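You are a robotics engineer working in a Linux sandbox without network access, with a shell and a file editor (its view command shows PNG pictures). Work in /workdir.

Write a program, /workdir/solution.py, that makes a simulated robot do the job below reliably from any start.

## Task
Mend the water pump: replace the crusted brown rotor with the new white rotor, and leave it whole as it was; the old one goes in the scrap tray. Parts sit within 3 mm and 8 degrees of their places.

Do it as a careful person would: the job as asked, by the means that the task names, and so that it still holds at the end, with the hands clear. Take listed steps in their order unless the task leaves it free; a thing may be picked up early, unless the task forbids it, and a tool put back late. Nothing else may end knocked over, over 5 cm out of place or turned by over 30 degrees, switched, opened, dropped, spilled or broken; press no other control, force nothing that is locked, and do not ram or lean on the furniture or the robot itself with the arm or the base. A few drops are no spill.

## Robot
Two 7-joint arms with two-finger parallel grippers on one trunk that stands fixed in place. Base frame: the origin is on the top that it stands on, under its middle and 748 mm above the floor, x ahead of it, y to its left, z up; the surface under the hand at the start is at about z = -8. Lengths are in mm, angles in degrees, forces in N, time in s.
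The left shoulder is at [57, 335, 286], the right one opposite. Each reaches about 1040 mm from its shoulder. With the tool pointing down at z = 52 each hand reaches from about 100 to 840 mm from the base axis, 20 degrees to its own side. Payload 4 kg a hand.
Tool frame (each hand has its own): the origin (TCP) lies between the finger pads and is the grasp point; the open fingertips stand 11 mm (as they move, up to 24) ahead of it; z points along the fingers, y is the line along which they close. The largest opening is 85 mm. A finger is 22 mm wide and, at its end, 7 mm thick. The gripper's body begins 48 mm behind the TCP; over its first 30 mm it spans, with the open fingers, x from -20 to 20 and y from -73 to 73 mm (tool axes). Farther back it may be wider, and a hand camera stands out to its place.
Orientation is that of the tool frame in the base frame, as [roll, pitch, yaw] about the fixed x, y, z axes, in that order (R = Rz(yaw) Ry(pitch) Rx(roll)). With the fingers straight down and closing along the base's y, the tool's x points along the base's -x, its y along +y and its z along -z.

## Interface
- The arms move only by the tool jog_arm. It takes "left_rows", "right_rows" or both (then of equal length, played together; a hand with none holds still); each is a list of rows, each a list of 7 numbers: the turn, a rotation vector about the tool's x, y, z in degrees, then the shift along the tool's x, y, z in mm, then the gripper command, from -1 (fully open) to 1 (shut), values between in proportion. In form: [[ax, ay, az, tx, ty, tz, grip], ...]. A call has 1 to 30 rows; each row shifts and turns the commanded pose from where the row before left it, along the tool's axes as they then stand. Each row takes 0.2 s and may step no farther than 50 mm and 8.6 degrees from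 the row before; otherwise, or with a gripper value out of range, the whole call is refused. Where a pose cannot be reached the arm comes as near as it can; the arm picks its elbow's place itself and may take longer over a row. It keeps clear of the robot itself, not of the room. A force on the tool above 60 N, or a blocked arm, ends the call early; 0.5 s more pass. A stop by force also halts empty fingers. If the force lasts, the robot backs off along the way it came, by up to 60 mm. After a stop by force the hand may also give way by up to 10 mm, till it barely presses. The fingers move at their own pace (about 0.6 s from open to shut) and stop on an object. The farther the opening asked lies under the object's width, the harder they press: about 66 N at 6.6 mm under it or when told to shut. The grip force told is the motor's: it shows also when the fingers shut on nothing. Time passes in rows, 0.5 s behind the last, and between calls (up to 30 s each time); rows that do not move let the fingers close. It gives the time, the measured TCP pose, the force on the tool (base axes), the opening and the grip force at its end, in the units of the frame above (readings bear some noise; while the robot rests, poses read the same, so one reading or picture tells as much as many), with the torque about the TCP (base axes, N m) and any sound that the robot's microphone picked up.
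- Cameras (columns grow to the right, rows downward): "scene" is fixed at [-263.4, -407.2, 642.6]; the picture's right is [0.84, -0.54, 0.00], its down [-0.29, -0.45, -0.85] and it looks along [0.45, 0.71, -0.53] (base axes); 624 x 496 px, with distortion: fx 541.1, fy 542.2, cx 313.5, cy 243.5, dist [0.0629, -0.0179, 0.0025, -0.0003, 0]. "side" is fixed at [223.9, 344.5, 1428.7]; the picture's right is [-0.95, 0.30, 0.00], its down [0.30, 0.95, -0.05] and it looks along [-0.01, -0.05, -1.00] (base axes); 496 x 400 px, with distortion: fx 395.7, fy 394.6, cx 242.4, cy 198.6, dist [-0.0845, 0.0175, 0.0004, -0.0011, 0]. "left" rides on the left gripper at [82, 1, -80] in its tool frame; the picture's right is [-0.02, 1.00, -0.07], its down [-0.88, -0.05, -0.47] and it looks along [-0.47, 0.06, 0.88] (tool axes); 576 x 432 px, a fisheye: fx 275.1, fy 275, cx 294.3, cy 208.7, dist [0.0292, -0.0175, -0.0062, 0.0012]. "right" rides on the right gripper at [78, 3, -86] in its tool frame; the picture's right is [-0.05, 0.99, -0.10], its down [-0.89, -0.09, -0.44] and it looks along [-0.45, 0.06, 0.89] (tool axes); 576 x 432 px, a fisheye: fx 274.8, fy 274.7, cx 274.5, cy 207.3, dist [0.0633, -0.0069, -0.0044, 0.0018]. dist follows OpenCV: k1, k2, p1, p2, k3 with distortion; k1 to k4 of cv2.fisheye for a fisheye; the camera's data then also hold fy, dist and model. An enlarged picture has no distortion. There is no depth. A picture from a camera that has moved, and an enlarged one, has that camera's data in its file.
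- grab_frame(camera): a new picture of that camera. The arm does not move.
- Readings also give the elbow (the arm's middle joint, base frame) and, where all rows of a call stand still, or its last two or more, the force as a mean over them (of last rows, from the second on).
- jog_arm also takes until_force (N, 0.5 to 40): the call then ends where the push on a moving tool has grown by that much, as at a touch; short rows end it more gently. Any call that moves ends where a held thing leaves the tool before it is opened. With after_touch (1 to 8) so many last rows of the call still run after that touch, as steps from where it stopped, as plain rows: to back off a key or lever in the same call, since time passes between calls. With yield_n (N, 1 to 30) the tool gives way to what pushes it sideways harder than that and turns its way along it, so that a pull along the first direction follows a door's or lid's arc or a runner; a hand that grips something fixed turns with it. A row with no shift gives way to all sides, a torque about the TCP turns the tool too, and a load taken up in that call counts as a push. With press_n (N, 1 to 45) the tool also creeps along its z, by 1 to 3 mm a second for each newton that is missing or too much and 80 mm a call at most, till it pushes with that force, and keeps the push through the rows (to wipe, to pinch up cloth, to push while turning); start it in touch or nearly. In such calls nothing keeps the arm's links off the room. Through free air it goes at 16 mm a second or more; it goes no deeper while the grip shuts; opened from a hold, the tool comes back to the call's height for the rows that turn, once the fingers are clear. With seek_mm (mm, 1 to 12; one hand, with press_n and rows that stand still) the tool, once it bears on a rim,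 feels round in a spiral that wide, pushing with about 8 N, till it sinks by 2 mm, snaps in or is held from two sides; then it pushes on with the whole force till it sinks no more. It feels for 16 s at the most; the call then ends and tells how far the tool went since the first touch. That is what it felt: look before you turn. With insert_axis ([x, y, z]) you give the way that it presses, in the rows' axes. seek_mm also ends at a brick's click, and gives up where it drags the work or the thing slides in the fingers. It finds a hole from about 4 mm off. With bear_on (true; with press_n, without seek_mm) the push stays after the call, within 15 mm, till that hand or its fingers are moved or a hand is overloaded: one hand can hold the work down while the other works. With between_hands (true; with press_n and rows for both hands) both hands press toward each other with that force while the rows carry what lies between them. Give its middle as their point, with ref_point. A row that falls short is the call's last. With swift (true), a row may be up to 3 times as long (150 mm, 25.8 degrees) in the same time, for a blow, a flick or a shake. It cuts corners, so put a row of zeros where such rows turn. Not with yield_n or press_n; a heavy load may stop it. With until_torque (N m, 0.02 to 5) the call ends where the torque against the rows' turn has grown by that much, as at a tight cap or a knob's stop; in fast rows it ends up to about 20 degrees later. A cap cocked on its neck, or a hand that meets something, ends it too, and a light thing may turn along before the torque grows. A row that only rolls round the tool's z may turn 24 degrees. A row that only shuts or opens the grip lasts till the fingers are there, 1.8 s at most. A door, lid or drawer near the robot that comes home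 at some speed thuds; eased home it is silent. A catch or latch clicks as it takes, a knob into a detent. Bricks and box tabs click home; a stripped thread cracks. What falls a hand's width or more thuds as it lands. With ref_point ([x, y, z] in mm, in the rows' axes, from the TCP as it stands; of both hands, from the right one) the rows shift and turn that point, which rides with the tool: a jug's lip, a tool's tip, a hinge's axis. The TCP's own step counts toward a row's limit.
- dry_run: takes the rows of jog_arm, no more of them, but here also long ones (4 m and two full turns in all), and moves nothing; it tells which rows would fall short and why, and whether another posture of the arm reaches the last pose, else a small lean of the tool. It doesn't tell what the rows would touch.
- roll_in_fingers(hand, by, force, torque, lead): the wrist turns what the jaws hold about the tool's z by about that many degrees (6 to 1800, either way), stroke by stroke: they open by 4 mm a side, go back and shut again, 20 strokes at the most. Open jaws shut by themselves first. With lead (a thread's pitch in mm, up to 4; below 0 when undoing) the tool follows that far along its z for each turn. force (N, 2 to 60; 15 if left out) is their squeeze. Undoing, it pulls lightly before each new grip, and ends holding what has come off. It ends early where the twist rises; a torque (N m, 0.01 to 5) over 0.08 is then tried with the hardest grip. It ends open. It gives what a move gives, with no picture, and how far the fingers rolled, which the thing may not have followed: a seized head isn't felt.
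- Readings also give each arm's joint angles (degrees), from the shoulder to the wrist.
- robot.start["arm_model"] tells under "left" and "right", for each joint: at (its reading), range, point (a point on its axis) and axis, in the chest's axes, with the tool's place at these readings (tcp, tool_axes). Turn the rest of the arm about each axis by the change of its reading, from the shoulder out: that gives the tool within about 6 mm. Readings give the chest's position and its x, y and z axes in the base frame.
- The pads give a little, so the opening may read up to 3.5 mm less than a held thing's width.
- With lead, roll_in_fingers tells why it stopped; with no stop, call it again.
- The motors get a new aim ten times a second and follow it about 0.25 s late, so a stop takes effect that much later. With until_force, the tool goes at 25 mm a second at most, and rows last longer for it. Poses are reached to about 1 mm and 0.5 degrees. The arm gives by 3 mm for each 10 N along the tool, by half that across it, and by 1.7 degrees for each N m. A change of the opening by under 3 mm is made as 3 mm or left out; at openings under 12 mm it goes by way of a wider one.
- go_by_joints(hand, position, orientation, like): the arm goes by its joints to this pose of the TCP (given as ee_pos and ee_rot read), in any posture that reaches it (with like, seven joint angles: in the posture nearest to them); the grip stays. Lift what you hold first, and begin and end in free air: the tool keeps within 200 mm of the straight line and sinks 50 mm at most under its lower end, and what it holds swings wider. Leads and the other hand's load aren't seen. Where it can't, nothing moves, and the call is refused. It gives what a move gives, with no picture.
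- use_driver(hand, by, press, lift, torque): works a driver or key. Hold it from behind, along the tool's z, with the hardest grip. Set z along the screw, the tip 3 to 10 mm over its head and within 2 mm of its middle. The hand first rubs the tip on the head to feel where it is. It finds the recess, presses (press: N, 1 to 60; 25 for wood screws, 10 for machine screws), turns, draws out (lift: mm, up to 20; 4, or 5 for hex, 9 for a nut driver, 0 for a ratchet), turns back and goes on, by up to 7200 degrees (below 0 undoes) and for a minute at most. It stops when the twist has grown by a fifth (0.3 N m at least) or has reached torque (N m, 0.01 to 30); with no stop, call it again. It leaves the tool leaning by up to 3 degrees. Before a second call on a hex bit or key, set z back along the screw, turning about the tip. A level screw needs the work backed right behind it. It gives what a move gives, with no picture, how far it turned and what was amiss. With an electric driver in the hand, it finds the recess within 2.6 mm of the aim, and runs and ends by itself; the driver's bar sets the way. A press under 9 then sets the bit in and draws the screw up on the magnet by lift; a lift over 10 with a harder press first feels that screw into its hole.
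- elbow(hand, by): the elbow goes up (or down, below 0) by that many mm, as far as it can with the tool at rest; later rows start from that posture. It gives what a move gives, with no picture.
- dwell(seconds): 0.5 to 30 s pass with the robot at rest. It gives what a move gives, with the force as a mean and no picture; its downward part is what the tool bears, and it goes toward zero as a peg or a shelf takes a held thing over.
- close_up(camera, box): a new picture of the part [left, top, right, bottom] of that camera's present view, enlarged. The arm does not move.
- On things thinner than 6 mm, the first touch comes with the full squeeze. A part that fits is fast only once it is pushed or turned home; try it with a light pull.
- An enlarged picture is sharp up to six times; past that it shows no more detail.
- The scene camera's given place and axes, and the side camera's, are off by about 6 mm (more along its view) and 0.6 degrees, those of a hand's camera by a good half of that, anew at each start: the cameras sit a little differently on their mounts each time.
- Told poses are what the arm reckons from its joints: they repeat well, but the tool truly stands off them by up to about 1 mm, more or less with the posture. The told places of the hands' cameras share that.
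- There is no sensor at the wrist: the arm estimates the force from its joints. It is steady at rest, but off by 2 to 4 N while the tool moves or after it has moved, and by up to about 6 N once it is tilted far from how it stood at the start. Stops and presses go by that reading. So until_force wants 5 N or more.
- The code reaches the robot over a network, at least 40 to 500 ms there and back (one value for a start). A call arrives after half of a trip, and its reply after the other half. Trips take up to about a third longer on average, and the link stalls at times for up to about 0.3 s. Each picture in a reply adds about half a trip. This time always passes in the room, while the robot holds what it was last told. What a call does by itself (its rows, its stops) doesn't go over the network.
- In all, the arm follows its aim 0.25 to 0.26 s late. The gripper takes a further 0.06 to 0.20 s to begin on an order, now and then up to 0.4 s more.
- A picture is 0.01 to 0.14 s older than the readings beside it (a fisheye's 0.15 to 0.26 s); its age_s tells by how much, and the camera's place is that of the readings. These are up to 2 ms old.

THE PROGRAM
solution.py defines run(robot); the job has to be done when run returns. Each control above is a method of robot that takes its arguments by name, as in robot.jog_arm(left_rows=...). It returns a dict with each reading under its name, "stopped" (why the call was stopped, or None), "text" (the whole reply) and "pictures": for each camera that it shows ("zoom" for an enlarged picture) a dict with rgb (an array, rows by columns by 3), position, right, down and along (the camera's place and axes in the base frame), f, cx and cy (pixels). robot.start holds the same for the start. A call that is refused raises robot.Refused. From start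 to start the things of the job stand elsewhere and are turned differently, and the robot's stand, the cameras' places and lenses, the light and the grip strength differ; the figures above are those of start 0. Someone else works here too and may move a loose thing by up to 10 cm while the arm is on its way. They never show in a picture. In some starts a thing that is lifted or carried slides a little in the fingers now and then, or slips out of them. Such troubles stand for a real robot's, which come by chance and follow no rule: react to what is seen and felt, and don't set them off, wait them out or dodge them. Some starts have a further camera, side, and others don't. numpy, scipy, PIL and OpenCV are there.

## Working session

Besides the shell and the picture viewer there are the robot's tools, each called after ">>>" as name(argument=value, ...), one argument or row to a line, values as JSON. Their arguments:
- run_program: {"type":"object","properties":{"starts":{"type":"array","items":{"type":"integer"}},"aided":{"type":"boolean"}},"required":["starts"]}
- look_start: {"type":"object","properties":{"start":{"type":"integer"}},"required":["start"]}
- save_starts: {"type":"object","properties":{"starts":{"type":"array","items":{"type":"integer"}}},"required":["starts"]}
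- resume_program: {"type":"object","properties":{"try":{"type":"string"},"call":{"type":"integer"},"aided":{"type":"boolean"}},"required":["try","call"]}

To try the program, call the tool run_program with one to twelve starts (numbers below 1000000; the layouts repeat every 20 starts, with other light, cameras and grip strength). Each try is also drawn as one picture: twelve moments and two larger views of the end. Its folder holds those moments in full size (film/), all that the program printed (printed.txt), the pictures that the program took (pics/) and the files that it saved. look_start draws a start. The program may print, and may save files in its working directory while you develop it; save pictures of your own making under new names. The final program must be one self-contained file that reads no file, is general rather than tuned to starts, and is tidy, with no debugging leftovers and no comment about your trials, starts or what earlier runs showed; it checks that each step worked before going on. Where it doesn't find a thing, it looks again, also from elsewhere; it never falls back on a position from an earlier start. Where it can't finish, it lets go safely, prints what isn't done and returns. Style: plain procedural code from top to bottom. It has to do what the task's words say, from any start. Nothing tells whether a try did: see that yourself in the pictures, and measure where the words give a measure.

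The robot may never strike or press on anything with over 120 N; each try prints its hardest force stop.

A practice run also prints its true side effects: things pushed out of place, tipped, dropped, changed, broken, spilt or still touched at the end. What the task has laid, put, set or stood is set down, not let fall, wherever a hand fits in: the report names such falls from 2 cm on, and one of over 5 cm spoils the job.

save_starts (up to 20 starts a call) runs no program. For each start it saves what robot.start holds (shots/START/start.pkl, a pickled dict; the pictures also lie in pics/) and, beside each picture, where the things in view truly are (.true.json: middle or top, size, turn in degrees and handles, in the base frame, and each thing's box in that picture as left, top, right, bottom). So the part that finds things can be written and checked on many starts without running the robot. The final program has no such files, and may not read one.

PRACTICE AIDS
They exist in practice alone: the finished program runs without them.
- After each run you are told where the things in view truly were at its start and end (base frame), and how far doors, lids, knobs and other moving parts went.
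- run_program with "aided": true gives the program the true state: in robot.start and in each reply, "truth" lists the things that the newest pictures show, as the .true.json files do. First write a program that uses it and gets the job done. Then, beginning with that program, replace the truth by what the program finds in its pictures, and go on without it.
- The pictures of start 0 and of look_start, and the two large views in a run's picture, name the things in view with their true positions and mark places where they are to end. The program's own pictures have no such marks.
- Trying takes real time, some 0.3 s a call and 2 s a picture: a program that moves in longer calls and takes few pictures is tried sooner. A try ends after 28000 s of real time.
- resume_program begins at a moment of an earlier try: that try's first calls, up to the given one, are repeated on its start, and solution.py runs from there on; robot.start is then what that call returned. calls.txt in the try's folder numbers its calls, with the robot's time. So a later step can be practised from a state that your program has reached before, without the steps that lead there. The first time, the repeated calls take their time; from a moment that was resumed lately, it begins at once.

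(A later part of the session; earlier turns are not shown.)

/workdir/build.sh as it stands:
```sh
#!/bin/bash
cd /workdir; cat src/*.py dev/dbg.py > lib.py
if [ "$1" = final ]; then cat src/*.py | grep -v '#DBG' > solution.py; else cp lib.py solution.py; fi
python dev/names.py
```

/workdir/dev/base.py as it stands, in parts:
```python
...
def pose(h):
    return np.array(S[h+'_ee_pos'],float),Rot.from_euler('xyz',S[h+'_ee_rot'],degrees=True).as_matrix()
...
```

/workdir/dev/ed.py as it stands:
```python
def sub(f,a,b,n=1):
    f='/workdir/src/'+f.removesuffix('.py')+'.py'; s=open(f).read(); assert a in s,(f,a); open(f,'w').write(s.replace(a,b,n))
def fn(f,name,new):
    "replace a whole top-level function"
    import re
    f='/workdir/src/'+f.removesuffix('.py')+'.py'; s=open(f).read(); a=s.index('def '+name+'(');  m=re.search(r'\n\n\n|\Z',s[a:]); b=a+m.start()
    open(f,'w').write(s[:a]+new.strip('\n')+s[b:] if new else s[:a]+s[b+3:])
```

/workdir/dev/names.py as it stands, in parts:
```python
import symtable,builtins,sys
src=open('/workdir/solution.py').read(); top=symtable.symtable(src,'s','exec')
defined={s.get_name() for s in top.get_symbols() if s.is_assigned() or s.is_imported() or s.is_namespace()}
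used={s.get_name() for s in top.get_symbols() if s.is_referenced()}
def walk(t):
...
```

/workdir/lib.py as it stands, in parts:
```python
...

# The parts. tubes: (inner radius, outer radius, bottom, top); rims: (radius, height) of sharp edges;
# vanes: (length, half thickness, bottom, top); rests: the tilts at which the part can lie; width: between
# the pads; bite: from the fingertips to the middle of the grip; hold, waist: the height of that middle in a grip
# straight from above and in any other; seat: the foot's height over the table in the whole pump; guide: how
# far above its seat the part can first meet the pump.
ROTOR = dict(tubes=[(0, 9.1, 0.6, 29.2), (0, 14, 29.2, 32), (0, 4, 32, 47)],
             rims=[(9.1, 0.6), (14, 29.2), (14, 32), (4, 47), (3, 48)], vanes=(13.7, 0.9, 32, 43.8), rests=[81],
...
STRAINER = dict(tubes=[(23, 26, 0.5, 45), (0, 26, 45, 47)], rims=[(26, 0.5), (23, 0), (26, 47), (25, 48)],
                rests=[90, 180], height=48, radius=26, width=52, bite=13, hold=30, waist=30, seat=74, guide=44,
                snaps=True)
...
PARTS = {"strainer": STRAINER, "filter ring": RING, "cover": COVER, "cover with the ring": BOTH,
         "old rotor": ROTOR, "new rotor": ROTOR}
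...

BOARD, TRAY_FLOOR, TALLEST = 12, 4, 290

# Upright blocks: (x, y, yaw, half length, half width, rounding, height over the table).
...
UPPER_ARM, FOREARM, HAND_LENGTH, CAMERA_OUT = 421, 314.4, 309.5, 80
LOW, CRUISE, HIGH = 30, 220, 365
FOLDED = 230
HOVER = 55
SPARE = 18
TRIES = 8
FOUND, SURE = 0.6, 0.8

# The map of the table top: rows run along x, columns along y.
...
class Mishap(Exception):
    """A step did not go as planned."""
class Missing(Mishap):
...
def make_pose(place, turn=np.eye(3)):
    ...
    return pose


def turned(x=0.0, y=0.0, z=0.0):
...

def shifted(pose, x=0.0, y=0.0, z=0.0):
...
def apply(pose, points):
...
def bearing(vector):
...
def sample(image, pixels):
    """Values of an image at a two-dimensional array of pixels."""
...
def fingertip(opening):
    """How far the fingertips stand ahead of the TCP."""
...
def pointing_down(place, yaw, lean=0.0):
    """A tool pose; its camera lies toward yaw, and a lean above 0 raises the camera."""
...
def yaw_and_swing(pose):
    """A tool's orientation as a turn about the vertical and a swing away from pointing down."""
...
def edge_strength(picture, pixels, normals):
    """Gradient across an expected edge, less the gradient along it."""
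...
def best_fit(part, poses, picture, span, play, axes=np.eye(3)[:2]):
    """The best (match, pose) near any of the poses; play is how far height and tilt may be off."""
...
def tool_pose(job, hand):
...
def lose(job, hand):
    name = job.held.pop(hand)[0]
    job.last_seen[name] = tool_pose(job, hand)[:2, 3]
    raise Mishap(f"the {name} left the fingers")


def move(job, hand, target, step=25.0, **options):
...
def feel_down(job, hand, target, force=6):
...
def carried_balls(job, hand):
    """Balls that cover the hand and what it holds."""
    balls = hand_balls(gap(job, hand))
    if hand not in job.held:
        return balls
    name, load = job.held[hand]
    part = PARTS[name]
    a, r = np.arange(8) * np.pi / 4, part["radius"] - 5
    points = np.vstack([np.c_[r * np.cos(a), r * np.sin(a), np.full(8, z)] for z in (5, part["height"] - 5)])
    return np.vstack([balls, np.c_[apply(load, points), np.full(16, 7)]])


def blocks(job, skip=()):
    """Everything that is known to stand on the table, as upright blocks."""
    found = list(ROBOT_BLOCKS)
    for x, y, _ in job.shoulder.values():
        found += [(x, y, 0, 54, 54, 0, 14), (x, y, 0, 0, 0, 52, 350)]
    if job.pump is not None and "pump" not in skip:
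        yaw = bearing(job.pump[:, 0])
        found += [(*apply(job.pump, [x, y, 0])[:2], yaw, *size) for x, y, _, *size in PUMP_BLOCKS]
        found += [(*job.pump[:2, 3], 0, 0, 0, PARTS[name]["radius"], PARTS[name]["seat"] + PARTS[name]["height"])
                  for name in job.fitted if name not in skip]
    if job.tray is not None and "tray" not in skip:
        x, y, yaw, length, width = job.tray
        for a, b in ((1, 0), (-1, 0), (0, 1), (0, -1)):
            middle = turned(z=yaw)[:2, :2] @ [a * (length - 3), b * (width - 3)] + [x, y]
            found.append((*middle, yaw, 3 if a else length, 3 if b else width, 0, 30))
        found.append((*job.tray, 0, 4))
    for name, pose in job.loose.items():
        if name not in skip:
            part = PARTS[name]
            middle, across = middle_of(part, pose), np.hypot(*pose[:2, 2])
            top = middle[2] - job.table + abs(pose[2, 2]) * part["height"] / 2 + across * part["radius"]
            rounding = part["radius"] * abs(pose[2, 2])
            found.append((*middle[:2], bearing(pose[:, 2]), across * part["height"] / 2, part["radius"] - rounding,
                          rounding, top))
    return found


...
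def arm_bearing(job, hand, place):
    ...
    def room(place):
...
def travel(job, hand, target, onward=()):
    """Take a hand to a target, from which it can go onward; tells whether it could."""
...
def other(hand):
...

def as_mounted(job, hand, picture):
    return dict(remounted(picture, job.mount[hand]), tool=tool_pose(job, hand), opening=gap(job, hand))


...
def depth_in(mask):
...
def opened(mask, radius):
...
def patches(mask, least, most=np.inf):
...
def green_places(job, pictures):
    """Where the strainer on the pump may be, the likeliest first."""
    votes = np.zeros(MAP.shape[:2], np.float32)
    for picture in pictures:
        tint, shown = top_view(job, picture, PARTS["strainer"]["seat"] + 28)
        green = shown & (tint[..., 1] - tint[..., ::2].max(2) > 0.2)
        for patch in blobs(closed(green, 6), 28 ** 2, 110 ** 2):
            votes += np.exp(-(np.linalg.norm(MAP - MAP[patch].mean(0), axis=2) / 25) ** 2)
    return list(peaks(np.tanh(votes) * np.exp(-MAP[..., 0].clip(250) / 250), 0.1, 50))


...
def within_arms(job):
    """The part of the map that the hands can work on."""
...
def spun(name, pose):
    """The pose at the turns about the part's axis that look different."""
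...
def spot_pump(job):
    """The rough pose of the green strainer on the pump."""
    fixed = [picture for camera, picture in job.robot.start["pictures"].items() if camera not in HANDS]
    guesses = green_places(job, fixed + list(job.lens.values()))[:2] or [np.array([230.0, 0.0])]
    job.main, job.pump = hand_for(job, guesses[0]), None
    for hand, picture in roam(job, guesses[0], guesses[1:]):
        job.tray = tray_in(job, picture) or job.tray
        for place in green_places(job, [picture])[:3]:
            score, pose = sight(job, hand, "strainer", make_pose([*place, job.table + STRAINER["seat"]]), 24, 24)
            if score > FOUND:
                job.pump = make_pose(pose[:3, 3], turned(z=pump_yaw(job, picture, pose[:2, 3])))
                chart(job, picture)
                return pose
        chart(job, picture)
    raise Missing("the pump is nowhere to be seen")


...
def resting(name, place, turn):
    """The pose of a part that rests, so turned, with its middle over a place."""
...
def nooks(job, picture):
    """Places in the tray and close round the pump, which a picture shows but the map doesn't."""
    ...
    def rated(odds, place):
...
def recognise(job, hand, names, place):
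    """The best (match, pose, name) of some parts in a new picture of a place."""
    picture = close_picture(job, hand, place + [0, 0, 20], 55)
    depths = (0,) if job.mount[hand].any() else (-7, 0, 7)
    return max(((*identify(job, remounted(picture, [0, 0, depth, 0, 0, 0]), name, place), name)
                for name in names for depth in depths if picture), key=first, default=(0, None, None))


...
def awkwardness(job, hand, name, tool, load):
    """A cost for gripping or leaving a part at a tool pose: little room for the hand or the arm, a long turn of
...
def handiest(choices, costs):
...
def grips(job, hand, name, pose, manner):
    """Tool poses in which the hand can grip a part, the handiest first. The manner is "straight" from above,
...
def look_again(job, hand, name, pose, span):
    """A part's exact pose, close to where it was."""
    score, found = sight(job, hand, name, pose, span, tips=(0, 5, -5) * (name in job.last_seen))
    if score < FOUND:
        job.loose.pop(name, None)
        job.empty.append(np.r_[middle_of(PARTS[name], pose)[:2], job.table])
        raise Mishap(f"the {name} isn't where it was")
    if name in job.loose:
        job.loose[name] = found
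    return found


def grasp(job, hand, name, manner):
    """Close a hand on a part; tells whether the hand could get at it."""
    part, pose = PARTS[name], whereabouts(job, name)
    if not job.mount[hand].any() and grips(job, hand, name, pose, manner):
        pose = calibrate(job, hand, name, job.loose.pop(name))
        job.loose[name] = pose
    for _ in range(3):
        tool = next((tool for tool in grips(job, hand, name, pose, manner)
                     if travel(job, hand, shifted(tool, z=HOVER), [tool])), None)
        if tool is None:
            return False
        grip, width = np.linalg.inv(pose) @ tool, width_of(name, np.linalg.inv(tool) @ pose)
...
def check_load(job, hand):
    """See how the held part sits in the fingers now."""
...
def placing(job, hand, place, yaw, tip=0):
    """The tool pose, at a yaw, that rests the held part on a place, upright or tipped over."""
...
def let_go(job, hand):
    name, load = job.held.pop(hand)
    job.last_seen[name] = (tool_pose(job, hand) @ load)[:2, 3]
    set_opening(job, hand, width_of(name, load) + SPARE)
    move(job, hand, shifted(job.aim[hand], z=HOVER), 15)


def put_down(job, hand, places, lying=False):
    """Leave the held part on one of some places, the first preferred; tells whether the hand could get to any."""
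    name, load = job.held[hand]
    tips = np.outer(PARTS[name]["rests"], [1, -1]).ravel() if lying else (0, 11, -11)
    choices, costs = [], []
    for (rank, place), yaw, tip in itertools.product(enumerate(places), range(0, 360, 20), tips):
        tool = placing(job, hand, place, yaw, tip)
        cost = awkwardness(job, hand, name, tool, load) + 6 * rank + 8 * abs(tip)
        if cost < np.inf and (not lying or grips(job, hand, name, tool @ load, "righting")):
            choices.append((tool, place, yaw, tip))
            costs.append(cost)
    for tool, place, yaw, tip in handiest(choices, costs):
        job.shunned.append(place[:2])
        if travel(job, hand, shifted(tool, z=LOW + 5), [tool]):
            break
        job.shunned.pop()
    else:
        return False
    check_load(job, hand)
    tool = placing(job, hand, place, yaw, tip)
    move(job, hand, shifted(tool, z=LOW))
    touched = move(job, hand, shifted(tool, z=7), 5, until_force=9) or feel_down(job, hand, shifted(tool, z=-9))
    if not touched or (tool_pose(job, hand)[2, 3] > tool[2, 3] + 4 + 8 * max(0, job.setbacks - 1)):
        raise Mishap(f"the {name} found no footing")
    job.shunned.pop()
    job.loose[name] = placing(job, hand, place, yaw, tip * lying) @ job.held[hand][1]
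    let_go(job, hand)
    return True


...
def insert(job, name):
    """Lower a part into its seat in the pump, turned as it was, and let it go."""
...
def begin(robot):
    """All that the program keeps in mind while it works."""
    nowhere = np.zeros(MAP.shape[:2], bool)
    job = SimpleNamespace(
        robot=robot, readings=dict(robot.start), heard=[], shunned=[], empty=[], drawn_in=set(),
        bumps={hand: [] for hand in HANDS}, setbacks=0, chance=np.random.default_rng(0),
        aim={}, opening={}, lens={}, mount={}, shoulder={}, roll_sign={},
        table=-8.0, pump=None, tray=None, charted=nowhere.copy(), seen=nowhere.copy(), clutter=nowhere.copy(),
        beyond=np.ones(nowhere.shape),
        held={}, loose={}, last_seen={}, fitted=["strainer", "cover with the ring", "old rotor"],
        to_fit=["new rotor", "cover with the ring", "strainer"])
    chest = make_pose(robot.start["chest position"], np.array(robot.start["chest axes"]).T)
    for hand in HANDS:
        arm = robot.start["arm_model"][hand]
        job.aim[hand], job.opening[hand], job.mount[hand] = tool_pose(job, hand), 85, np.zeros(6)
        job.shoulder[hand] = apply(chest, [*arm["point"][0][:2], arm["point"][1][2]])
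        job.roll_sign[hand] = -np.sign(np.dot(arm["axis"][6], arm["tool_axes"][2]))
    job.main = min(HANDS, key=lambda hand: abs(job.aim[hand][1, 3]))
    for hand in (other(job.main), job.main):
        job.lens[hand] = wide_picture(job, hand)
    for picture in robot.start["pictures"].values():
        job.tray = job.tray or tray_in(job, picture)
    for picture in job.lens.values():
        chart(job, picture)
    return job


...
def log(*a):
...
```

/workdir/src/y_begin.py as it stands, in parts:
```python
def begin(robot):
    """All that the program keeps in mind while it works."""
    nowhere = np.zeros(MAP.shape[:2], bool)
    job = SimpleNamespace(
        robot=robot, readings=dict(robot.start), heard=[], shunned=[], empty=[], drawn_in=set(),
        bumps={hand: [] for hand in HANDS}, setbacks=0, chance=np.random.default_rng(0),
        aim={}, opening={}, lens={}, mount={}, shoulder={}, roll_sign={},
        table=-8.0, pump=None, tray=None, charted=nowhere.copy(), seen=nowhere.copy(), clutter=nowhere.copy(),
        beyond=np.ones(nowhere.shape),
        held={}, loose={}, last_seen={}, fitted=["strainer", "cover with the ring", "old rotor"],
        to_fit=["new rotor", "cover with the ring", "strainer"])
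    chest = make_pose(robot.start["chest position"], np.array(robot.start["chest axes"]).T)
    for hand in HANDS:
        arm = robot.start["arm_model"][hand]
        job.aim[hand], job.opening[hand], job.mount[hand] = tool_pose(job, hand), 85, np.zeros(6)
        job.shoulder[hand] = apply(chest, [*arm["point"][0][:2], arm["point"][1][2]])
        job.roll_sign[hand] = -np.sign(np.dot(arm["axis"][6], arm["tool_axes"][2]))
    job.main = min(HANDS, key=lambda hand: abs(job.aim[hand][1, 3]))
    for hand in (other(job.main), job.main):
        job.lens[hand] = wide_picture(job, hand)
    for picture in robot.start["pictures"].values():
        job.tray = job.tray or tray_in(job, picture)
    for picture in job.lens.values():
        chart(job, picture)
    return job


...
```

View /workdir/pics/m.png

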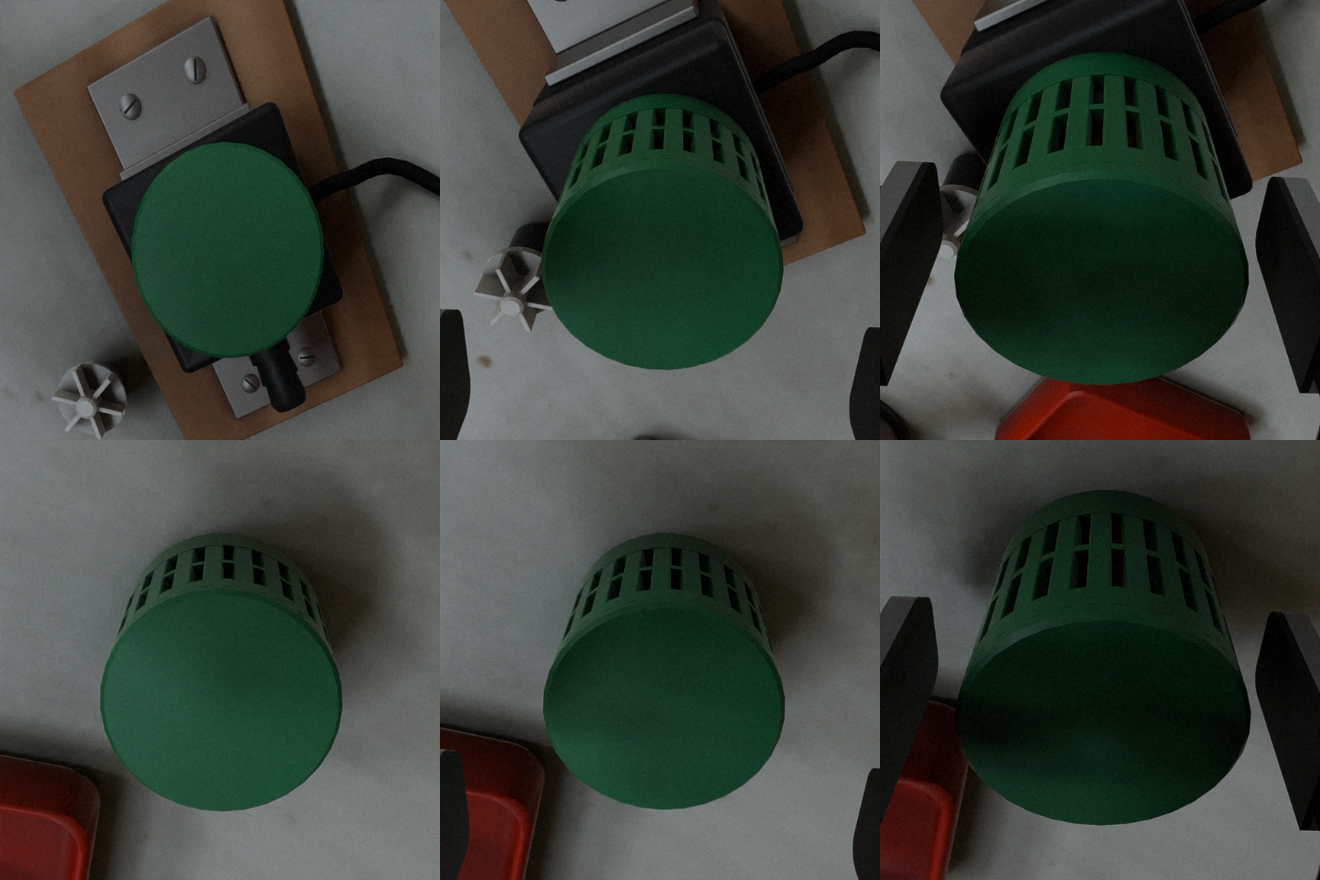

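```bash
cd /workdir && cat > /tmp/p.py <<'E'
import sys; sys.path.insert(0,'/workdir/dev')
from ed import *
# keep the facing of a round part that is found again
sub('i_task','''        job.loose.pop(name, None)
        job.empty.append''','''        job.loose.pop(name, None)
        job.facing[name] = bearing(pose[:, 0])
        job.empty.append''')
sub('h_find','''    part = PARTS[name]
    fits = [best_fit(part, spun(name, resting(name, place, np.eye(3))), picture, 21, (1, 0))]
    for tilt in part["rests"] if fits[0][0] < SURE else ():
        poses = [resting(name, place, turned(z=way) @ turned(y=tilt)) for way in range(0, 360, 5 if tilt < 180 else 360)]
''','''    part, standing = PARTS[name], resting(name, place, turned(z=job.facing.get(name, 0)))
    fits = [best_fit(part, spun(name, standing), picture, 21, (1, 0))]
    for tilt in part["rests"] if fits[0][0] < SURE else ():
        headings = range(0, 360, 5 if tilt < 180 else 360)
        poses = [resting(name, place, turned(z=heading) @ turned(y=tilt)) for heading in headings]
''')
sub('e_motion','''    name = job.held.pop(hand)[0]
    job.last_seen[name] = tool_pose(job, hand)[:2, 3]
''','''    name, load = job.held.pop(hand)
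    job.last_seen[name], job.facing[name] = tool_pose(job, hand)[:2, 3], bearing(tool_pose(job, hand) @ load[:, 0])
''')
sub('h_find','or [np.array([230.0, 0.0])]','or [job.aim[job.main][:2, 3]]')
sub('y_begin','''        held={}, loose={}, last_seen={}, fitted=["strainer", "cover with the ring", "old rotor"],
''','''        held={}, loose={}, last_seen={}, facing={}, fitted=["strainer", "cover with the ring", "old rotor"],
''')
E
python /tmp/p.py && ./build.sh final && awk 'length>120 {print FILENAME": "FNR": "$0}' src/*.py | grep -v DBG; grep -n DBG src/*.py | cut -c1-90
```

```text
unused set()
src/d_fit.py: 125:         maps = np.dstack([cv2.GaussianBlur(edge_strength(picture, grid, np.float32([np.cos(a), np.sin(a)])), (0, 0), blur)
src/e_motion.py: 366:     if room(job.aim[idle][:, 3]) > 270 and room(job.readings[idle + "_elbow"]) > min(230, room(job.shoulder[idle]) - 30):
src/g_map.py: 87:     job.relief = np.where(job.beyond > 0, np.minimum(1.4 * job.beyond, TALLEST), np.where(depth > 5, depth.clip(0, 18), -200))
src/g_map.py: 105:     red = shown & (tint[..., 0] - tint[..., 1] > 0.55) & (tint[..., 1] - tint[..., 2] < 0.5 * (tint[..., 0] - tint[..., 1]))
src/h_find.py: 39:         return 4 * (out > 720) + 2 * (out < 230 and job.mount[other(hand)].any()) + 2 * len(job.bumps[hand]) + (hand != job.main)
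src/h_find.py: 123:     top = pointing_down(apply(pose, [0, 0, PARTS["strainer"]["height"] + fingertip(12)]), yaw_and_swing(job.aim[hand])[0])
src/h_find.py: 199:     fine, coarse = (sample(cv2.GaussianBlur(np.log(picture["rgb"].astype(np.float32) + 25), (0, 0), blur * scale), pixels)
src/h_find.py: 236:     places = np.vstack([apply(make_pose([x, y, job.table], turned(z=yaw)), corners * [0.4 * length, 0.4 * width, TRAY_FLOOR]),
src/h_find.py: 262:         choices += [choice for choice in (rated(5, place) for place in nooks(job, picture)) if choice[0] < 9 + len(tried) / 8]
src/h_find.py: 272:         depth = depth_in(patches(opened(things, 7), 18 ** 2, 110 ** 2)) * within_arms(job) * ((job.beyond < 30) | ~job.charted)
src/i_task.py: 56:         ways = itertools.product(arm_bearing(job, hand, job.pump[:, 3]) + np.arange(0, 360, 20), (1, -1) if best else (1,))
src/e_motion.py:11:    log_call(job, control, arguments, reply) #DBG
src/e_motion.py:282:    log("no way", hand, target) #DBG
src/e_motion.py:301:        log("go_by_joints refused") #DBG
src/h_find.py:75:    log_fit(job, "sight", name, picture, fit, pose) #DBG
src/h_find.py:80:        log_fit(job, "tipped", name, picture, tipped, pose) #DBG
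src/h_find.py:116:    log("calibrated", hand, x, misses(x)[6:] * 0.4) #DBG
src/h_find.py:171:    log("pump", job.pump, "table", job.table) #DBG
src/h_find.py:181:            log("tray", tray) #DBG
src/h_find.py:202:    log("scores look", look * [100, 100, 1000]) #DBG
src/h_find.py:225:    log("scores", [fit[0] * 100 for fit in fits]) #DBG
src/h_find.py:227:    log_fit(job, "identify", name, picture, max(fits, key=first), make_p
src/h_find.py:263:    log_map(job, picture, [np.r_[p[:2], o] for o, p in sorted(choices, k
src/h_find.py:288:    log_fit(job, "inspect", name, picture or None, (score, found), pose)
src/h_find.py:293:        log_fit(job, "leaning", name, picture or None, leaning, pose) #D
src/i_task.py:289:    log("high", tool_pose(job, hand)[:3, 3] - tool[:3, 3]) #DBG
src/i_task.py:293:        log("sought", miss) #DBG
src/i_task.py:313:    log("top", tool_pose(job, hand)[:3, 3] - tool[:3, 3]) #DBG
src/i_task.py:317:    log("pressed", tool_pose(job, hand)[:3, 3] - tool[:3, 3]) #DBG
src/i_task.py:344:            log("STEP", step.__name__, *arguments) #DBG
src/i_task.py:352:            log_mishap() #DBG
src/y_begin.py:45:    log_end(job) #DBG
```

```bash
cd /workdir && cat > /tmp/p.py <<'E'
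import sys; sys.path.insert(0,'/workdir/dev')
from ed import *
sub('d_fit','''        maps = np.dstack([cv2.GaussianBlur(edge_strength(picture, grid, np.float32([np.cos(a), np.sin(a)])), (0, 0), blur)
                          for a in np.arange(12) * np.pi / 12])
''','''        normals = np.float32([turned(z=angle)[:2, 0] for angle in range(0, 180, 15)])
        maps = np.dstack([cv2.GaussianBlur(edge_strength(picture, grid, normal), (0, 0), blur) for normal in normals])
''')
sub('e_motion','''    if room(job.aim[idle][:, 3]) > 270 and room(job.readings[idle + "_elbow"]) > min(230, room(job.shoulder[idle]) - 30):
''','''    elbow_clear = room(job.readings[idle + "_elbow"]) > min(230, room(job.shoulder[idle]) - 30)
    if elbow_clear and room(job.aim[idle][:, 3]) > 270:
''')
sub('g_map','''    job.relief = np.where(job.beyond > 0, np.minimum(1.4 * job.beyond, TALLEST), np.where(depth > 5, depth.clip(0, 18), -200))
''','''    small_things = np.where(depth > 5, depth.clip(0, 18), -200)
    job.relief = np.where(job.beyond > 0, np.minimum(1.4 * job.beyond, TALLEST), small_things)
''')
sub('g_map','''    red = shown & (tint[..., 0] - tint[..., 1] > 0.55) & (tint[..., 1] - tint[..., 2] < 0.5 * (tint[..., 0] - tint[..., 1]))
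''','''    redness, yellowness = tint[..., 0] - tint[..., 1], tint[..., 1] - tint[..., 2]
    red = shown & (redness > 0.55) & (yellowness < 0.5 * redness)
''')
sub('h_find','''        return 4 * (out > 720) + 2 * (out < 230 and job.mount[other(hand)].any()) + 2 * len(job.bumps[hand]) + (hand != job.main)
''','''        cramped = out < 230 and calibrated(job, other(hand))
        return 4 * (out > 720) + 2 * cramped + 2 * len(job.bumps[hand]) + (hand != job.main)
''')
sub('h_find','depths = (0,) if job.mount[hand].any() else','depths = (0,) if calibrated(job, hand) else')
sub('i_task','if not job.mount[hand].any() and','if not calibrated(job, hand) and')
sub('f_pics','''def as_mounted(''','''def calibrated(job, hand):
    return job.mount[hand].any()


def as_mounted(''')
sub('h_find','''    top = pointing_down(apply(pose, [0, 0, PARTS["strainer"]["height"] + fingertip(12)]), yaw_and_swing(job.aim[hand])[0])
''','''    top = pointing_down(apply(pose, [0, 0, STRAINER["height"] + fingertip(12)]), yaw_and_swing(job.aim[hand])[0])
''')
sub('g_map','PARTS["strainer"]["seat"]','STRAINER["seat"]')
sub('h_find','''    fine, coarse = (sample(cv2.GaussianBlur(np.log(picture["rgb"].astype(np.float32) + 25), (0, 0), blur * scale), pixels)
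                    for blur in (0.6, 1.2))
''','''    colours = np.log(picture["rgb"].astype(np.float32) + 25)
    fine, coarse = (sample(cv2.GaussianBlur(colours, (0, 0), blur * scale), pixels) for blur in (0.6, 1.2))
''')
sub('h_find','''    x, y, yaw, length, width = job.tray
    corners = np.array([[a, b, 1] for a in (-1, 1) for b in (-1, 1)])
''','''    x, y, yaw, length, width = job.tray
    tray = make_pose([x, y, job.table], turned(z=yaw))
    corners = np.array([[a, b, 1] for a in (-1, 1) for b in (-1, 1)])
''')
sub('h_find','apply(make_pose([x, y, job.table], turned(z=yaw)), corners','apply(tray, corners')
sub('h_find','''        choices += [choice for choice in (rated(5, place) for place in nooks(job, picture)) if choice[0] < 9 + len(tried) / 8]
''','''        hideouts = [rated(5, place) for place in nooks(job, picture)]
        choices += [choice for choice in hideouts if choice[0] < 9 + len(tried) / 8]
''')
sub('h_find','''        depth = depth_in(patches(opened(things, 7), 18 ** 2, 110 ** 2)) * within_arms(job) * ((job.beyond < 30) | ~job.charted)
''','''        on_table = within_arms(job) & ((job.beyond < 30) | ~job.charted)
        depth = depth_in(patches(opened(things, 7), 18 ** 2, 110 ** 2)) * on_table
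''')
sub('i_task','''        ways = itertools.product(arm_bearing(job, hand, job.pump[:, 3]) + np.arange(0, 360, 20), (1, -1) if best else (1,))
''','''        yaws = arm_bearing(job, hand, job.pump[:, 3]) + np.arange(0, 360, 20)
        ways = itertools.product(yaws, (1, -1) if best else (1,))
''')
sub('b_parts','''# The parts. tubes: (inner radius, outer radius, bottom, top); rims: (radius, height) of sharp edges;
# vanes: (length, half thickness, bottom, top); rests: the tilts at which the part can lie; width: between
# the pads; bite: from the fingertips to the middle of the grip; hold, waist: the height of that middle in a grip
# straight from above and in any other; seat: the foot's height over the table in the whole pump; guide: how
# far above its seat the part can first meet the pump.
''','''# The parts of the pump.
#   tubes: (inner radius, outer radius, bottom, top)     rims: (radius, height) of sharp edges
#   vanes: (length, half thickness, bottom, top)         rests: the tilts at which the part can lie
#   width: between the pads                              bite: from the fingertips to the middle of a grip
#   hold, waist, stem: the height of that middle in a grip straight from above, in any other, and by the thin end
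#   seat: the foot's height over the table in the pump   guide: how far over its seat it first meets the pump
''')
sub('b_parts','''LOW, CRUISE, HIGH = 30, 220, 365
FOLDED = 230
HOVER = 55
SPARE = 18
TRIES = 8
FOUND, SURE = 0.6, 0.8
''','''LOW, CRUISE, HIGH = 30, 220, 365    # heights at which the hands travel
FOLDED = 230                        # how far a folded arm's tool is from its shoulder
HOVER = 55                          # how far over a grip the hand takes its last look
SPARE = 18                          # how much wider than a part the fingers open
TRIES = 8                           # how often a step is tried
FOUND, SURE = 0.6, 0.8              # shares of an outline that lie on edges
''')
sub('b_parts','''BOARD, TRAY_FLOOR, TALLEST = 12, 4, 290
''','''# Heights over the table: the pump's board, the tray's floor, and what is assumed for bulky unknown things.
BOARD, TRAY_FLOOR, TALLEST = 12, 4, 290
''')
fn('i_task','put_down','''
def lower(job, hand, place, yaw, tip):
    """Bring the held part down on a place, till it is felt to bear."""
    check_load(job, hand)
    tool = placing(job, hand, place, yaw, tip)
    move(job, hand, shifted(tool, z=LOW))
    touched = move(job, hand, shifted(tool, z=7), 5, until_force=9) or feel_down(job, hand, shifted(tool, z=-9))
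    if not touched or (tool_pose(job, hand)[2, 3] > tool[2, 3] + 4 + 8 * max(0, job.setbacks - 1)):
        raise Mishap(f"the {job.held[hand][0]} found no footing")


def put_down(job, hand, places, lying=False):
    """Leave the held part on one of some places, the first preferred; tells whether the hand could get to any."""
    name, load = job.held[hand]
    tips = np.outer(PARTS[name]["rests"], [1, -1]).ravel() if lying else (0, 11, -11)
    choices, costs = [], []
    for (rank, place), yaw, tip in itertools.product(enumerate(places), range(0, 360, 20), tips):
        tool = placing(job, hand, place, yaw, tip)
        cost = awkwardness(job, hand, name, tool, load) + 6 * rank + 8 * abs(tip)
        if cost < np.inf and (not lying or grips(job, hand, name, tool @ load, "righting")):
            choices.append((tool, place, yaw, tip))
            costs.append(cost)
    for tool, place, yaw, tip in handiest(choices, costs):
        try:
            if not travel(job, hand, shifted(tool, z=LOW + 5), [tool]):
                continue
            lower(job, hand, place, yaw, tip)
        except Mishap:
            job.shunned.append(place[:2])
            raise
        job.loose[name] = placing(job, hand, place, yaw, tip * lying) @ job.held[hand][1]
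        let_go(job, hand)
        return True
    return False
''')
s=open('/workdir/src/y_begin.py').read()
a=s.index('    job = SimpleNamespace('); b=s.index('    chest = ')
s=s[:a]+'''    job = SimpleNamespace(
        robot=robot, readings=dict(robot.start), heard=[], setbacks=0, chance=np.random.default_rng(0),
        # Each arm: its commanded pose and opening, its camera, its build, and where it has met something.
        aim={}, opening={}, lens={}, mount={}, shoulder={}, roll_sign={}, bumps={}, drawn_in=set(),
        # The table: its height, what stands on it, and the layers of its map.
        table=-8.0, pump=None, tray=None, charted=nowhere.copy(), seen=nowhere.copy(), clutter=nowhere.copy(),
        beyond=np.ones(nowhere.shape), relief=None, shunned=[], empty=[],
        # The parts: in a hand, on the table, in the pump (from the top down), and still to be fitted.
        held={}, loose={}, last_seen={}, facing={}, fitted=["strainer", "cover with the ring", "old rotor"],
        to_fit=["new rotor", "cover with the ring", "strainer"])
'''+s[b:]
s=s.replace('''        job.aim[hand], job.opening[hand], job.mount[hand] = tool_pose(job, hand), 85, np.zeros(6)
''','''        job.aim[hand], job.opening[hand] = tool_pose(job, hand), 85
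        job.mount[hand], job.bumps[hand] = np.zeros(6), []
''')
open('/workdir/src/y_begin.py','w').write(s)
E
python /tmp/p.py && ./build.sh && awk 'length>120 {print FILENAME": "FNR": "$0}' src/*.py | grep -v DBG
```

```text
unused set()
```

>>> run_program(
  starts=[211,212,213,214,215,216,217,218,219,234,237,238],
)

```text
start 211: the program ran to its end; ended at 396 s after 253 calls; force stops 0; side effects: none; picture: runs/031_start211/film.png
truly, at the start (base frame, mm): new white rotor middle [235.0, -76.0, 22.0], turned 156.0 degrees; filter ring middle [250.0, -278.0, 106.0], turned -81.0 degrees; chamber cover middle [250.0, -278.0, 94.0], turned -81.0 degrees; strainer middle [250.0, -278.0, 96.0], turned -81.0 degrees; pump scrap top [279.0, -564.0, 2.0], turned -108.0 degrees; pump leaflet middle [465.0, -182.0, 140.0], turned -65.0 degrees; scrap tray middle [279.0, -564.0, 12.0], turned -108.0 degrees
truly, at the end (base frame, mm): new white rotor middle [251.0, -278.0, 72.0], turned 162.0 degrees; filter ring middle [250.0, -278.0, 106.0], turned -82.0 degrees; chamber cover middle [250.0, -278.0, 94.0], turned -82.0 degrees; strainer middle [250.0, -278.0, 96.0], turned -85.0 degrees; crusted brown rotor middle [279.0, -567.0, 26.0], turned -160.0 degrees; pump scrap top [279.0, -564.0, 2.0], turned -108.0 degrees; rotor rest middle [226.0, 55.0, 6.0], turned -137.0 degrees; scrap tray middle [279.0, -564.0, 12.0], turned -108.0 degrees; pump leaflet middle [465.0, -182.0, 140.0], turned -65.0 degrees
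The pump is mended and the old rotor is in the scrap tray.
calls 253 t 395.6 | mishaps

start 212: the program ran to its end; ended at 397 s after 264 calls; force stops 0; side effects: none; picture: runs/031_start212/film.png
truly, at the start (base frame, mm): new white rotor middle [113.0, 168.0, 16.0], turned 178.0 degrees; filter ring middle [185.0, 130.0, 100.0], turned -76.0 degrees; chamber cover middle [185.0, 130.0, 88.0], turned -76.0 degrees; strainer middle [185.0, 130.0, 90.0], turned -76.0 degrees; pump scrap top [256.0, -206.0, -4.0], turned -85.0 degrees; pump leaflet middle [492.0, 253.0, 124.0], turned -80.0 degrees
truly, at the end (base frame, mm): new white rotor middle [185.0, 129.0, 66.0], turned -132.0 degrees; filter ring middle [185.0, 130.0, 100.0], turned -75.0 degrees; chamber cover middle [185.0, 130.0, 88.0], turned -75.0 degrees; strainer middle [185.0, 130.0, 90.0], turned -76.0 degrees; crusted brown rotor middle [259.0, -204.0, 20.0], turned -60.0 degrees; pump scrap top [256.0, -206.0, -4.0], turned -85.0 degrees; scrap tray middle [256.0, -206.0, 5.0], turned -85.0 degrees; rotor rest middle [59.0, 483.0, 0.0], turned -126.0 degrees; pump leaflet middle [492.0, 253.0, 124.0], turned -80.0 degrees
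The pump is mended and the old rotor is in the scrap tray.
calls 264 t 397.1 | mishaps

start 213: the program ran to its end; ended at 347 s after 219 calls; force stops 0; side effects: none; picture: runs/031_start213/film.png
truly, at the start (base frame, mm): new white rotor middle [85.0, 223.0, 21.0], turned 78.0 degrees; filter ring middle [165.0, 140.0, 106.0], turned -76.0 degrees; chamber cover middle [165.0, 140.0, 94.0], turned -76.0 degrees; strainer middle [165.0, 140.0, 96.0], turned -76.0 degrees; pump scrap top [182.0, -52.0, 1.0], turned -90.0 degrees; scrap tray middle [182.0, -52.0, 11.0], turned -90.0 degrees; pump leaflet middle [410.0, 312.0, 124.0], turned -61.0 degrees
truly, at the end (base frame, mm): new white rotor middle [165.0, 141.0, 71.0], turned -135.0 degrees; filter ring middle [165.0, 140.0, 106.0], turned -78.0 degrees; chamber cover middle [165.0, 140.0, 94.0], turned -81.0 degrees; strainer middle [165.0, 140.0, 96.0], turned -76.0 degrees; crusted brown rotor middle [184.0, -49.0, 25.0], turned -120.0 degrees; pump scrap top [182.0, -52.0, 1.0], turned -90.0 degrees; rotor rest middle [114.0, 490.0, 5.0], turned -127.0 degrees; scrap tray middle [182.0, -52.0, 11.0], turned -90.0 degrees; pump leaflet middle [410.0, 312.0, 124.0], turned -61.0 degrees
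The pump is mended and the old rotor is in the scrap tray.
calls 219 t 347.0 | mishaps

start 214: the program ran to its end; ended at 1685 s after 793 calls; force stops 2, the hardest at 67 N; side effects: pump rotor on the floor; picture: runs/031_start214/film.png
truly, at the start (base frame, mm): new white rotor middle [16.0, 144.0, 18.0], turned 104.0 degrees; filter ring middle [241.0, -169.0, 102.0], turned -54.0 degrees; chamber cover middle [241.0, -169.0, 90.0], turned -54.0 degrees; strainer middle [241.0, -169.0, 92.0], turned -54.0 degrees; pump scrap top [353.0, -383.0, -2.0], turned -77.0 degrees; pump leaflet middle [531.0, -63.0, 127.0], turned -46.0 degrees; scrap tray middle [353.0, -383.0, 8.0], turned -77.0 degrees
truly, at the end (base frame, mm): new white rotor middle [24.0, 575.0, -733.0], turned -24.0 degrees; filter ring middle [355.0, 145.0, 24.0], turned -25.0 degrees; chamber cover middle [355.0, 144.0, 12.0], turned -25.0 degrees; strainer middle [226.0, 26.0, 18.0], turned -46.0 degrees; crusted brown rotor middle [357.0, -382.0, 22.0], turned -180.0 degrees; pump scrap top [353.0, -383.0, -2.0], turned -77.0 degrees; rotor rest middle [76.0, 69.0, 2.0], turned 71.0 degrees; pump leaflet middle [571.0, -33.0, 127.0], turned -58.0 degrees; scrap tray middle [353.0, -383.0, 8.0], turned -77.0 degrees
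Stopped, as stopped in row 7 (left hand): the arm was blocked (hand on something outside); the commanded pose is now the measured one. Not done: the new rotor isn't fitted; the cover with the ring isn't fitted; the strainer isn't fitted.
calls 789 t 1685.2 | mishaps 178:old rotor L 244:stopped in row 8 (right hand): arm was blocked 299:new rotor L 378:stopped in row 4 (left hand): arm was blocked  408:new rotor found no footing 473:new rotor L 507:new rotor L 550:stopped in row 3 (left hand): force on too 603:stopped in row 5 (left hand): force on too

start 215: the program ran to its end; ended at 473 s after 280 calls; force stops 0; side effects: none; picture: runs/031_start215/film.png
truly, at the start (base frame, mm): new white rotor middle [140.0, 222.0, 19.0], turned 31.0 degrees; filter ring middle [239.0, 26.0, 103.0], turned -76.0 degrees; chamber cover middle [239.0, 26.0, 91.0], turned -76.0 degrees; strainer middle [239.0, 26.0, 93.0], turned -76.0 degrees; pump scrap top [255.0, -273.0, -2.0], turned -67.0 degrees; pump leaflet middle [528.0, 37.0, 133.0], turned -66.0 degrees; scrap tray middle [255.0, -273.0, 8.0], turned -67.0 degrees
truly, at the end (base frame, mm): new white rotor middle [238.0, 25.0, 69.0], turned 105.0 degrees; filter ring middle [239.0, 25.0, 103.0], turned -75.0 degrees; chamber cover middle [239.0, 26.0, 91.0], turned -75.0 degrees; strainer middle [239.0, 26.0, 93.0], turned -73.0 degrees; crusted brown rotor middle [260.0, -270.0, 22.0], turned -80.0 degrees; pump scrap top [255.0, -273.0, -2.0], turned -67.0 degrees; scrap tray middle [255.0, -273.0, 8.0], turned -67.0 degrees; pump leaflet middle [528.0, 37.0, 133.0], turned -66.0 degrees
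The pump is mended and the old rotor is in the scrap tray.
calls 280 t 472.5 | mishaps

start 216: the program ran to its end; ended at 492 s after 257 calls; force stops 0; side effects: none; picture: runs/031_start216/film.png
truly, at the start (base frame, mm): new white rotor middle [296.0, 255.0, 21.0], turned -148.0 degrees; filter ring middle [194.0, 90.0, 105.0], turned -89.0 degrees; chamber cover middle [194.0, 90.0, 93.0], turned -89.0 degrees; strainer middle [194.0, 90.0, 95.0], turned -89.0 degrees; pump scrap top [102.0, -174.0, 1.0], turned -104.0 degrees; pump leaflet middle [538.0, 127.0, 120.0], turned -89.0 degrees; rotor rest middle [212.0, 428.0, 5.0], turned -74.0 degrees
truly, at the end (base frame, mm): new white rotor middle [194.0, 90.0, 71.0], turned -150.0 degrees; filter ring middle [193.0, 90.0, 105.0], turned -90.0 degrees; chamber cover middle [194.0, 90.0, 93.0], turned -90.0 degrees; strainer middle [194.0, 90.0, 95.0], turned -90.0 degrees; crusted brown rotor middle [104.0, -174.0, 25.0], turned -139.0 degrees; pump scrap top [102.0, -174.0, 1.0], turned -104.0 degrees; scrap tray middle [102.0, -174.0, 11.0], turned -104.0 degrees
The pump is mended and the old rotor is in the scrap tray.
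calls 257 t 490.9 | mishaps 166:new rotor L

start 217: the program ran to its end; ended at 372 s after 252 calls; force stops 0; side effects: none; picture: runs/031_start217/film.png
truly, at the start (base frame, mm): 
truly, at the end (base frame, mm): 
The pump is mended and the old rotor is in the scrap tray.
calls 252 t 372.0 | mishaps

start 218: the program ran to its end; ended at 297 s after 194 calls; force stops 0; side effects: none; picture: runs/031_start218/film.png
truly, at the start (base frame, mm): 
truly, at the end (base frame, mm): 
The pump is mended and the old rotor is in the scrap tray.
calls 194 t 297.2 | mishaps

start 219: the program ran to its end; ended at 413 s after 256 calls; force stops 0; side effects: none; picture: runs/031_start219/film.png
truly, at the start (base frame, mm): 
truly, at the end (base frame, mm): new white rotor middle [188.0, 115.0, 70.0], turned -27.0 degrees; filter ring middle [188.0, 115.0, 104.0], turned -86.0 degrees; chamber cover middle [189.0, 115.0, 92.0], turned -86.0 degrees; strainer middle [189.0, 115.0, 94.0], turned -87.0 degrees; crusted brown rotor middle [185.0, -166.0, 24.0], turned -140.0 degrees; pump scrap top [182.0, -168.0, 0.0], turned -83.0 degrees; scrap tray middle [182.0, -168.0, 10.0], turned -83.0 degrees
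The pump is mended and the old rotor is in the scrap tray.
calls 256 t 412.3 | mishaps

start 234: the program ran to its end; ended at 496 s after 297 calls; force stops 0; side effects: none; picture: runs/031_start234/film.png
truly, at the start (base frame, mm): new white rotor middle [16.0, 144.0, 18.0], turned 104.0 degrees; filter ring middle [241.0, -169.0, 102.0], turned -54.0 degrees; chamber cover middle [241.0, -169.0, 90.0], turned -54.0 degrees; strainer middle [241.0, -169.0, 92.0], turned -54.0 degrees; pump scrap top [353.0, -383.0, -2.0], turned -77.0 degrees; pump leaflet middle [531.0, -63.0, 127.0], turned -46.0 degrees; scrap tray middle [353.0, -383.0, 8.0], turned -77.0 degrees
truly, at the end (base frame, mm): 
The pump is mended and the old rotor is in the scrap tray.
calls 297 t 496.1 | mishaps 110:cover with ring found no footing

start 237: the program ran to its end; ended at 369 s after 245 calls; force stops 0; side effects: none; picture: runs/031_start237/film.png
truly, at the start (base frame, mm): 
truly, at the end (base frame, mm): 
The pump is mended and the old rotor is in the scrap tray.
calls 245 t 369.3 | mishaps

start 238: the program ran to its end; ended at 322 s after 202 calls; force stops 0; side effects: none; picture: runs/031_start238/film.png
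truly, at the start (base frame, mm): 
truly, at the end (base frame, mm): 
The pump is mended and the old rotor is in the scrap tray.
calls 202 t 321.8 | mishaps
```

```bash
cd /workdir && cat L; ./L 031_start214 236 302 150 | grep -v "^[0-9]* scores" | head -90
```

```text
#!/bin/bash
awk -v a=$2 -v b=$3 '$1>=a && $1<=b' /workdir/runs/$1/log.txt | grep -v "scores\|spots\|identify.* 0\.[0-4][0-9] <" | sed 's/F \[[^]]*\] //; s/; the commanded.*//' | cut -c1-${4:-170}; echo
236 fit66 sight old rotor 0.86 <369.8 -48.3 28.6 y-51 t0.2> d [0.8 -0.2 0.0]
236 fit67 tipped old rotor 0.88 <369.6 -48.1 28.8 y-52 t0.6> d [0.6 0.1 0.1]
237   . jog r t472 1 <365.7 -30.5 65.3 y-79 t116.1> g27.6 q3=18 q7=35 e50 
238   . jog r t474 5 <366.3 -31.2 41.4 y-79 t116.0> g27.6 q3=18 q7=34 e48 
239   . jog r t476 9 <365.9 -30.2 34.6 y-79 t116.0> g27.6 q3=17 q7=33 e47 UF
240   . jog r t477 1 <365.9 -31.3 34.5 y-79 t116.0> g42.8 q3=17 q7=33 e47 
241   . jog r t479 4 <365.8 -30.9 90.0 y-79 t116.2> g42.8 q3=16 q7=34 e44 
241 go_by_joints refused
243   . jog r t482 10 <365.5 -32.7 108.3 y-113 t126.3> g42.8 q3=4 q7=16 e5 stopped in row 8 (right hand): the arm was blocked
244   . jog r t483 3 <366.2 -31.1 107.5 y-97 t121.7> g42.8 q3=-1 q7=21 e9 
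244 MISHAP stopped in row 8 (right hand): the arm was blocked
244 STEP scrap old rotor
245   . jog r t485 7 <366.3 -31.4 163.0 y-97 t121.8> g42.8 q3=-2 q7=23 e10 
247   . jog r t488 5 <363.4 -123.9 200.2 y-74 t137.1> g42.8 q3=-8 q7=31 e27 
248   . jog r t490 5 <361.1 -215.5 238.2 y-51 t152.2> g42.8 q3=-13 q7=62 e17 
249   . jog r t492 5 <358.1 -308.0 275.6 y-28 t167.8> g42.8 q3=15 q7=132 e19 
250   . jog r t494 5 <356.7 -381.5 305.5 y-10 t179.9> g42.8 q3=70 q7=175 e31 
251 tray [355.6 -381.4 12.8 42.0 58.0]
252   . jog r t496 1 <356.5 -381.3 305.4 y-10 t179.9> g42.8 q3=70 q7=175 e31 
253   . go_ r t511 0 <355.5 -380.9 304.0 y-10 t179.7> g42.8 q3=6 q7=1 e5 
255   . jog r t516 18 <370.6 -48.5 106.4 y68 t179.6> g42.8 q3=-22 q7=10 e67 
256 fit68 sight old rotor 0.89 <368.7 -47.7 -6.0 y-52 t0.0> d [-1.3 0.3 0.0]
256 fit69 tipped old rotor 0.90 <368.8 -47.5 -6.2 y-52 t0.4> d [-1.2 0.5 -0.1]
257   . jog r t518 2 <369.2 -47.7 108.0 y68 t179.8> g42.8 q3=-22 q7=10 e66 
258   . jog r t522 12 <368.8 -48.7 52.8 y68 t179.8> g42.8 q3=-19 q7=7 e65 
259   . jog r t523 1 <369.1 -48.4 53.1 y68 t179.8> g42.8 q3=-19 q7=7 e65 
260 fit70 sight old rotor 0.94 <368.6 -47.7 -6.0 y-52 t0.0> d [-0.1 -0.0 0.0]
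261   . jog r t525 2 <369.3 -47.3 51.9 y68 t179.8> g42.8 q3=-19 q7=7 e65 
262   . jog r t526 2 <368.2 -48.3 52.9 y68 t179.7> g42.8 q3=-19 q7=7 e66 
263   . jog r t527 2 <368.1 -47.5 51.7 y68 t179.8> g42.8 q3=-19 q7=6 e64 
264   . jog r t528 2 <368.9 -47.3 53.1 y68 t179.8> g42.8 q3=-19 q7=7 e65 
265   . jog r t530 1 <368.7 -47.0 53.3 y68 t179.9> g24.8 q3=-19 q7=7 e65 
266   . jog r t532 7 <369.2 -47.8 68.9 y68 t179.9> g24.8 q3=-20 q7=8 e67 
267   . jog r t534 5 <368.7 -47.4 102.6 y68 t179.9> g24.8 q3=-22 q7=10 e66 
268   . go_ r t536 0 <368.3 -47.6 101.2 y68 t179.8> g24.8 q3=-1 q7=24 e10 
270   . jog r t539 13 <357.4 -381.3 92.8 y0 t179.6> g24.8 q3=18 q7=24 e32 
271 fit71 sight old rotor 0.86 <356.5 -381.3 33.5 y-120 t0.4> d [0.2 0.5 0.0]
271 fit72 tipped old rotor 0.90 <356.4 -381.9 33.0 y-120 t1.1> d [0.0 -0.1 -0.4]
272   . jog r t542 1 <357.6 -381.5 88.0 y0 t179.7> g24.8 q3=18 q7=24 e32 
273   . jog r t544 5 <357.1 -381.3 64.7 y0 t179.6> g24.8 q3=15 q7=27 e31 
274   . jog r t546 9 <357.5 -381.7 57.6 y0 t179.6> g24.8 q3=14 q7=27 e30 UF
275   . jog r t547 1 <357.5 -381.7 57.5 y0 t179.6> g42.8 q3=14 q7=27 e30 
276   . jog r t548 4 <357.5 -381.6 112.3 y0 t179.7> g42.8 q3=19 q7=22 e29 
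277 fit73 sight old rotor 0.91 <356.5 -382.1 -2.0 y-120 t0.0> d [0.9 -0.7 0.0]
278   . go_ r t552 0 <357.5 -381.4 112.2 y0 t179.6> g42.8 q3=0 q7=10 e5 
280   . jog r t555 10 <355.6 -381.8 305.0 y-10 t179.9> g42.8 q3=1 q7=0 e6 
281 tray [355.8 -381.3 13.2 41.7 58.1]
281 STEP close_pump
282   . go_ l t561 0 <286.6 289.8 220.0 y-8 t179.8> g42.8 q3=-0 q7=-1 e5 
284   . jog l t563 5 <345.2 279.8 219.9 y-8 t179.7> g42.8 q3=-0 q7=-2 e5 
286   . jog r t565 8 <286.5 -370.0 220.3 y-9 t179.9> g42.8 q3=1 q7=1 e6 
287   . go_ r t571 0 <38.7 -100.5 220.1 y103 t179.7> g42.8 q3=-6 q7=9 e2 
289   . jog r t575 16 <15.0 143.6 108.2 y104 t179.8> g42.8 q3=1 q7=9 e4 
290 fit74 sight new rotor 0.92 <16.2 143.9 -6.0 y-16 t0.0> d [-0.2 -0.1 0.0]
291   . jog r t578 2 <16.3 143.5 107.4 y104 t179.8> g42.8 q3=1 q7=9 e4 
292   . jog r t581 12 <16.6 144.2 52.0 y104 t179.8> g42.8 q3=0 q7=9 e5 
293   . jog r t582 1 <16.5 144.3 52.5 y104 t179.8> g42.8 q3=0 q7=9 e5 
294 fit75 sight new rotor 0.95 <16.4 143.7 -6.0 y-16 t0.0> d [0.2 -0.2 0.0]
295   . jog r t584 1 <16.6 144.3 52.5 y104 t179.8> g24.8 q3=0 q7=9 e5 
296   . jog r t586 7 <16.4 143.9 68.6 y104 t179.8> g24.8 q3=0 q7=9 e5 
297   . jog r t588 5 <16.9 144.1 101.8 y104 t179.8> g24.8 q3=1 q7=10 e2 
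299   . jog r t592 15 <98.7 94.0 132.0 y86 t179.5> g12.8 q3=5 q7=6 e6 stopped in row 5 (right hand): the held thing left the tool
299 MISHAP the new rotor left the fingers
299 STEP close_pump
300   . jog r t594 7 <98.5 93.4 187.3 y86 t179.4> g12.8 q3=5 q7=5 e4 
302   . jog r t598 11 <81.0 -101.5 219.8 y89 t179.9> g12.8 q3=-2 q7=5 e4 
```

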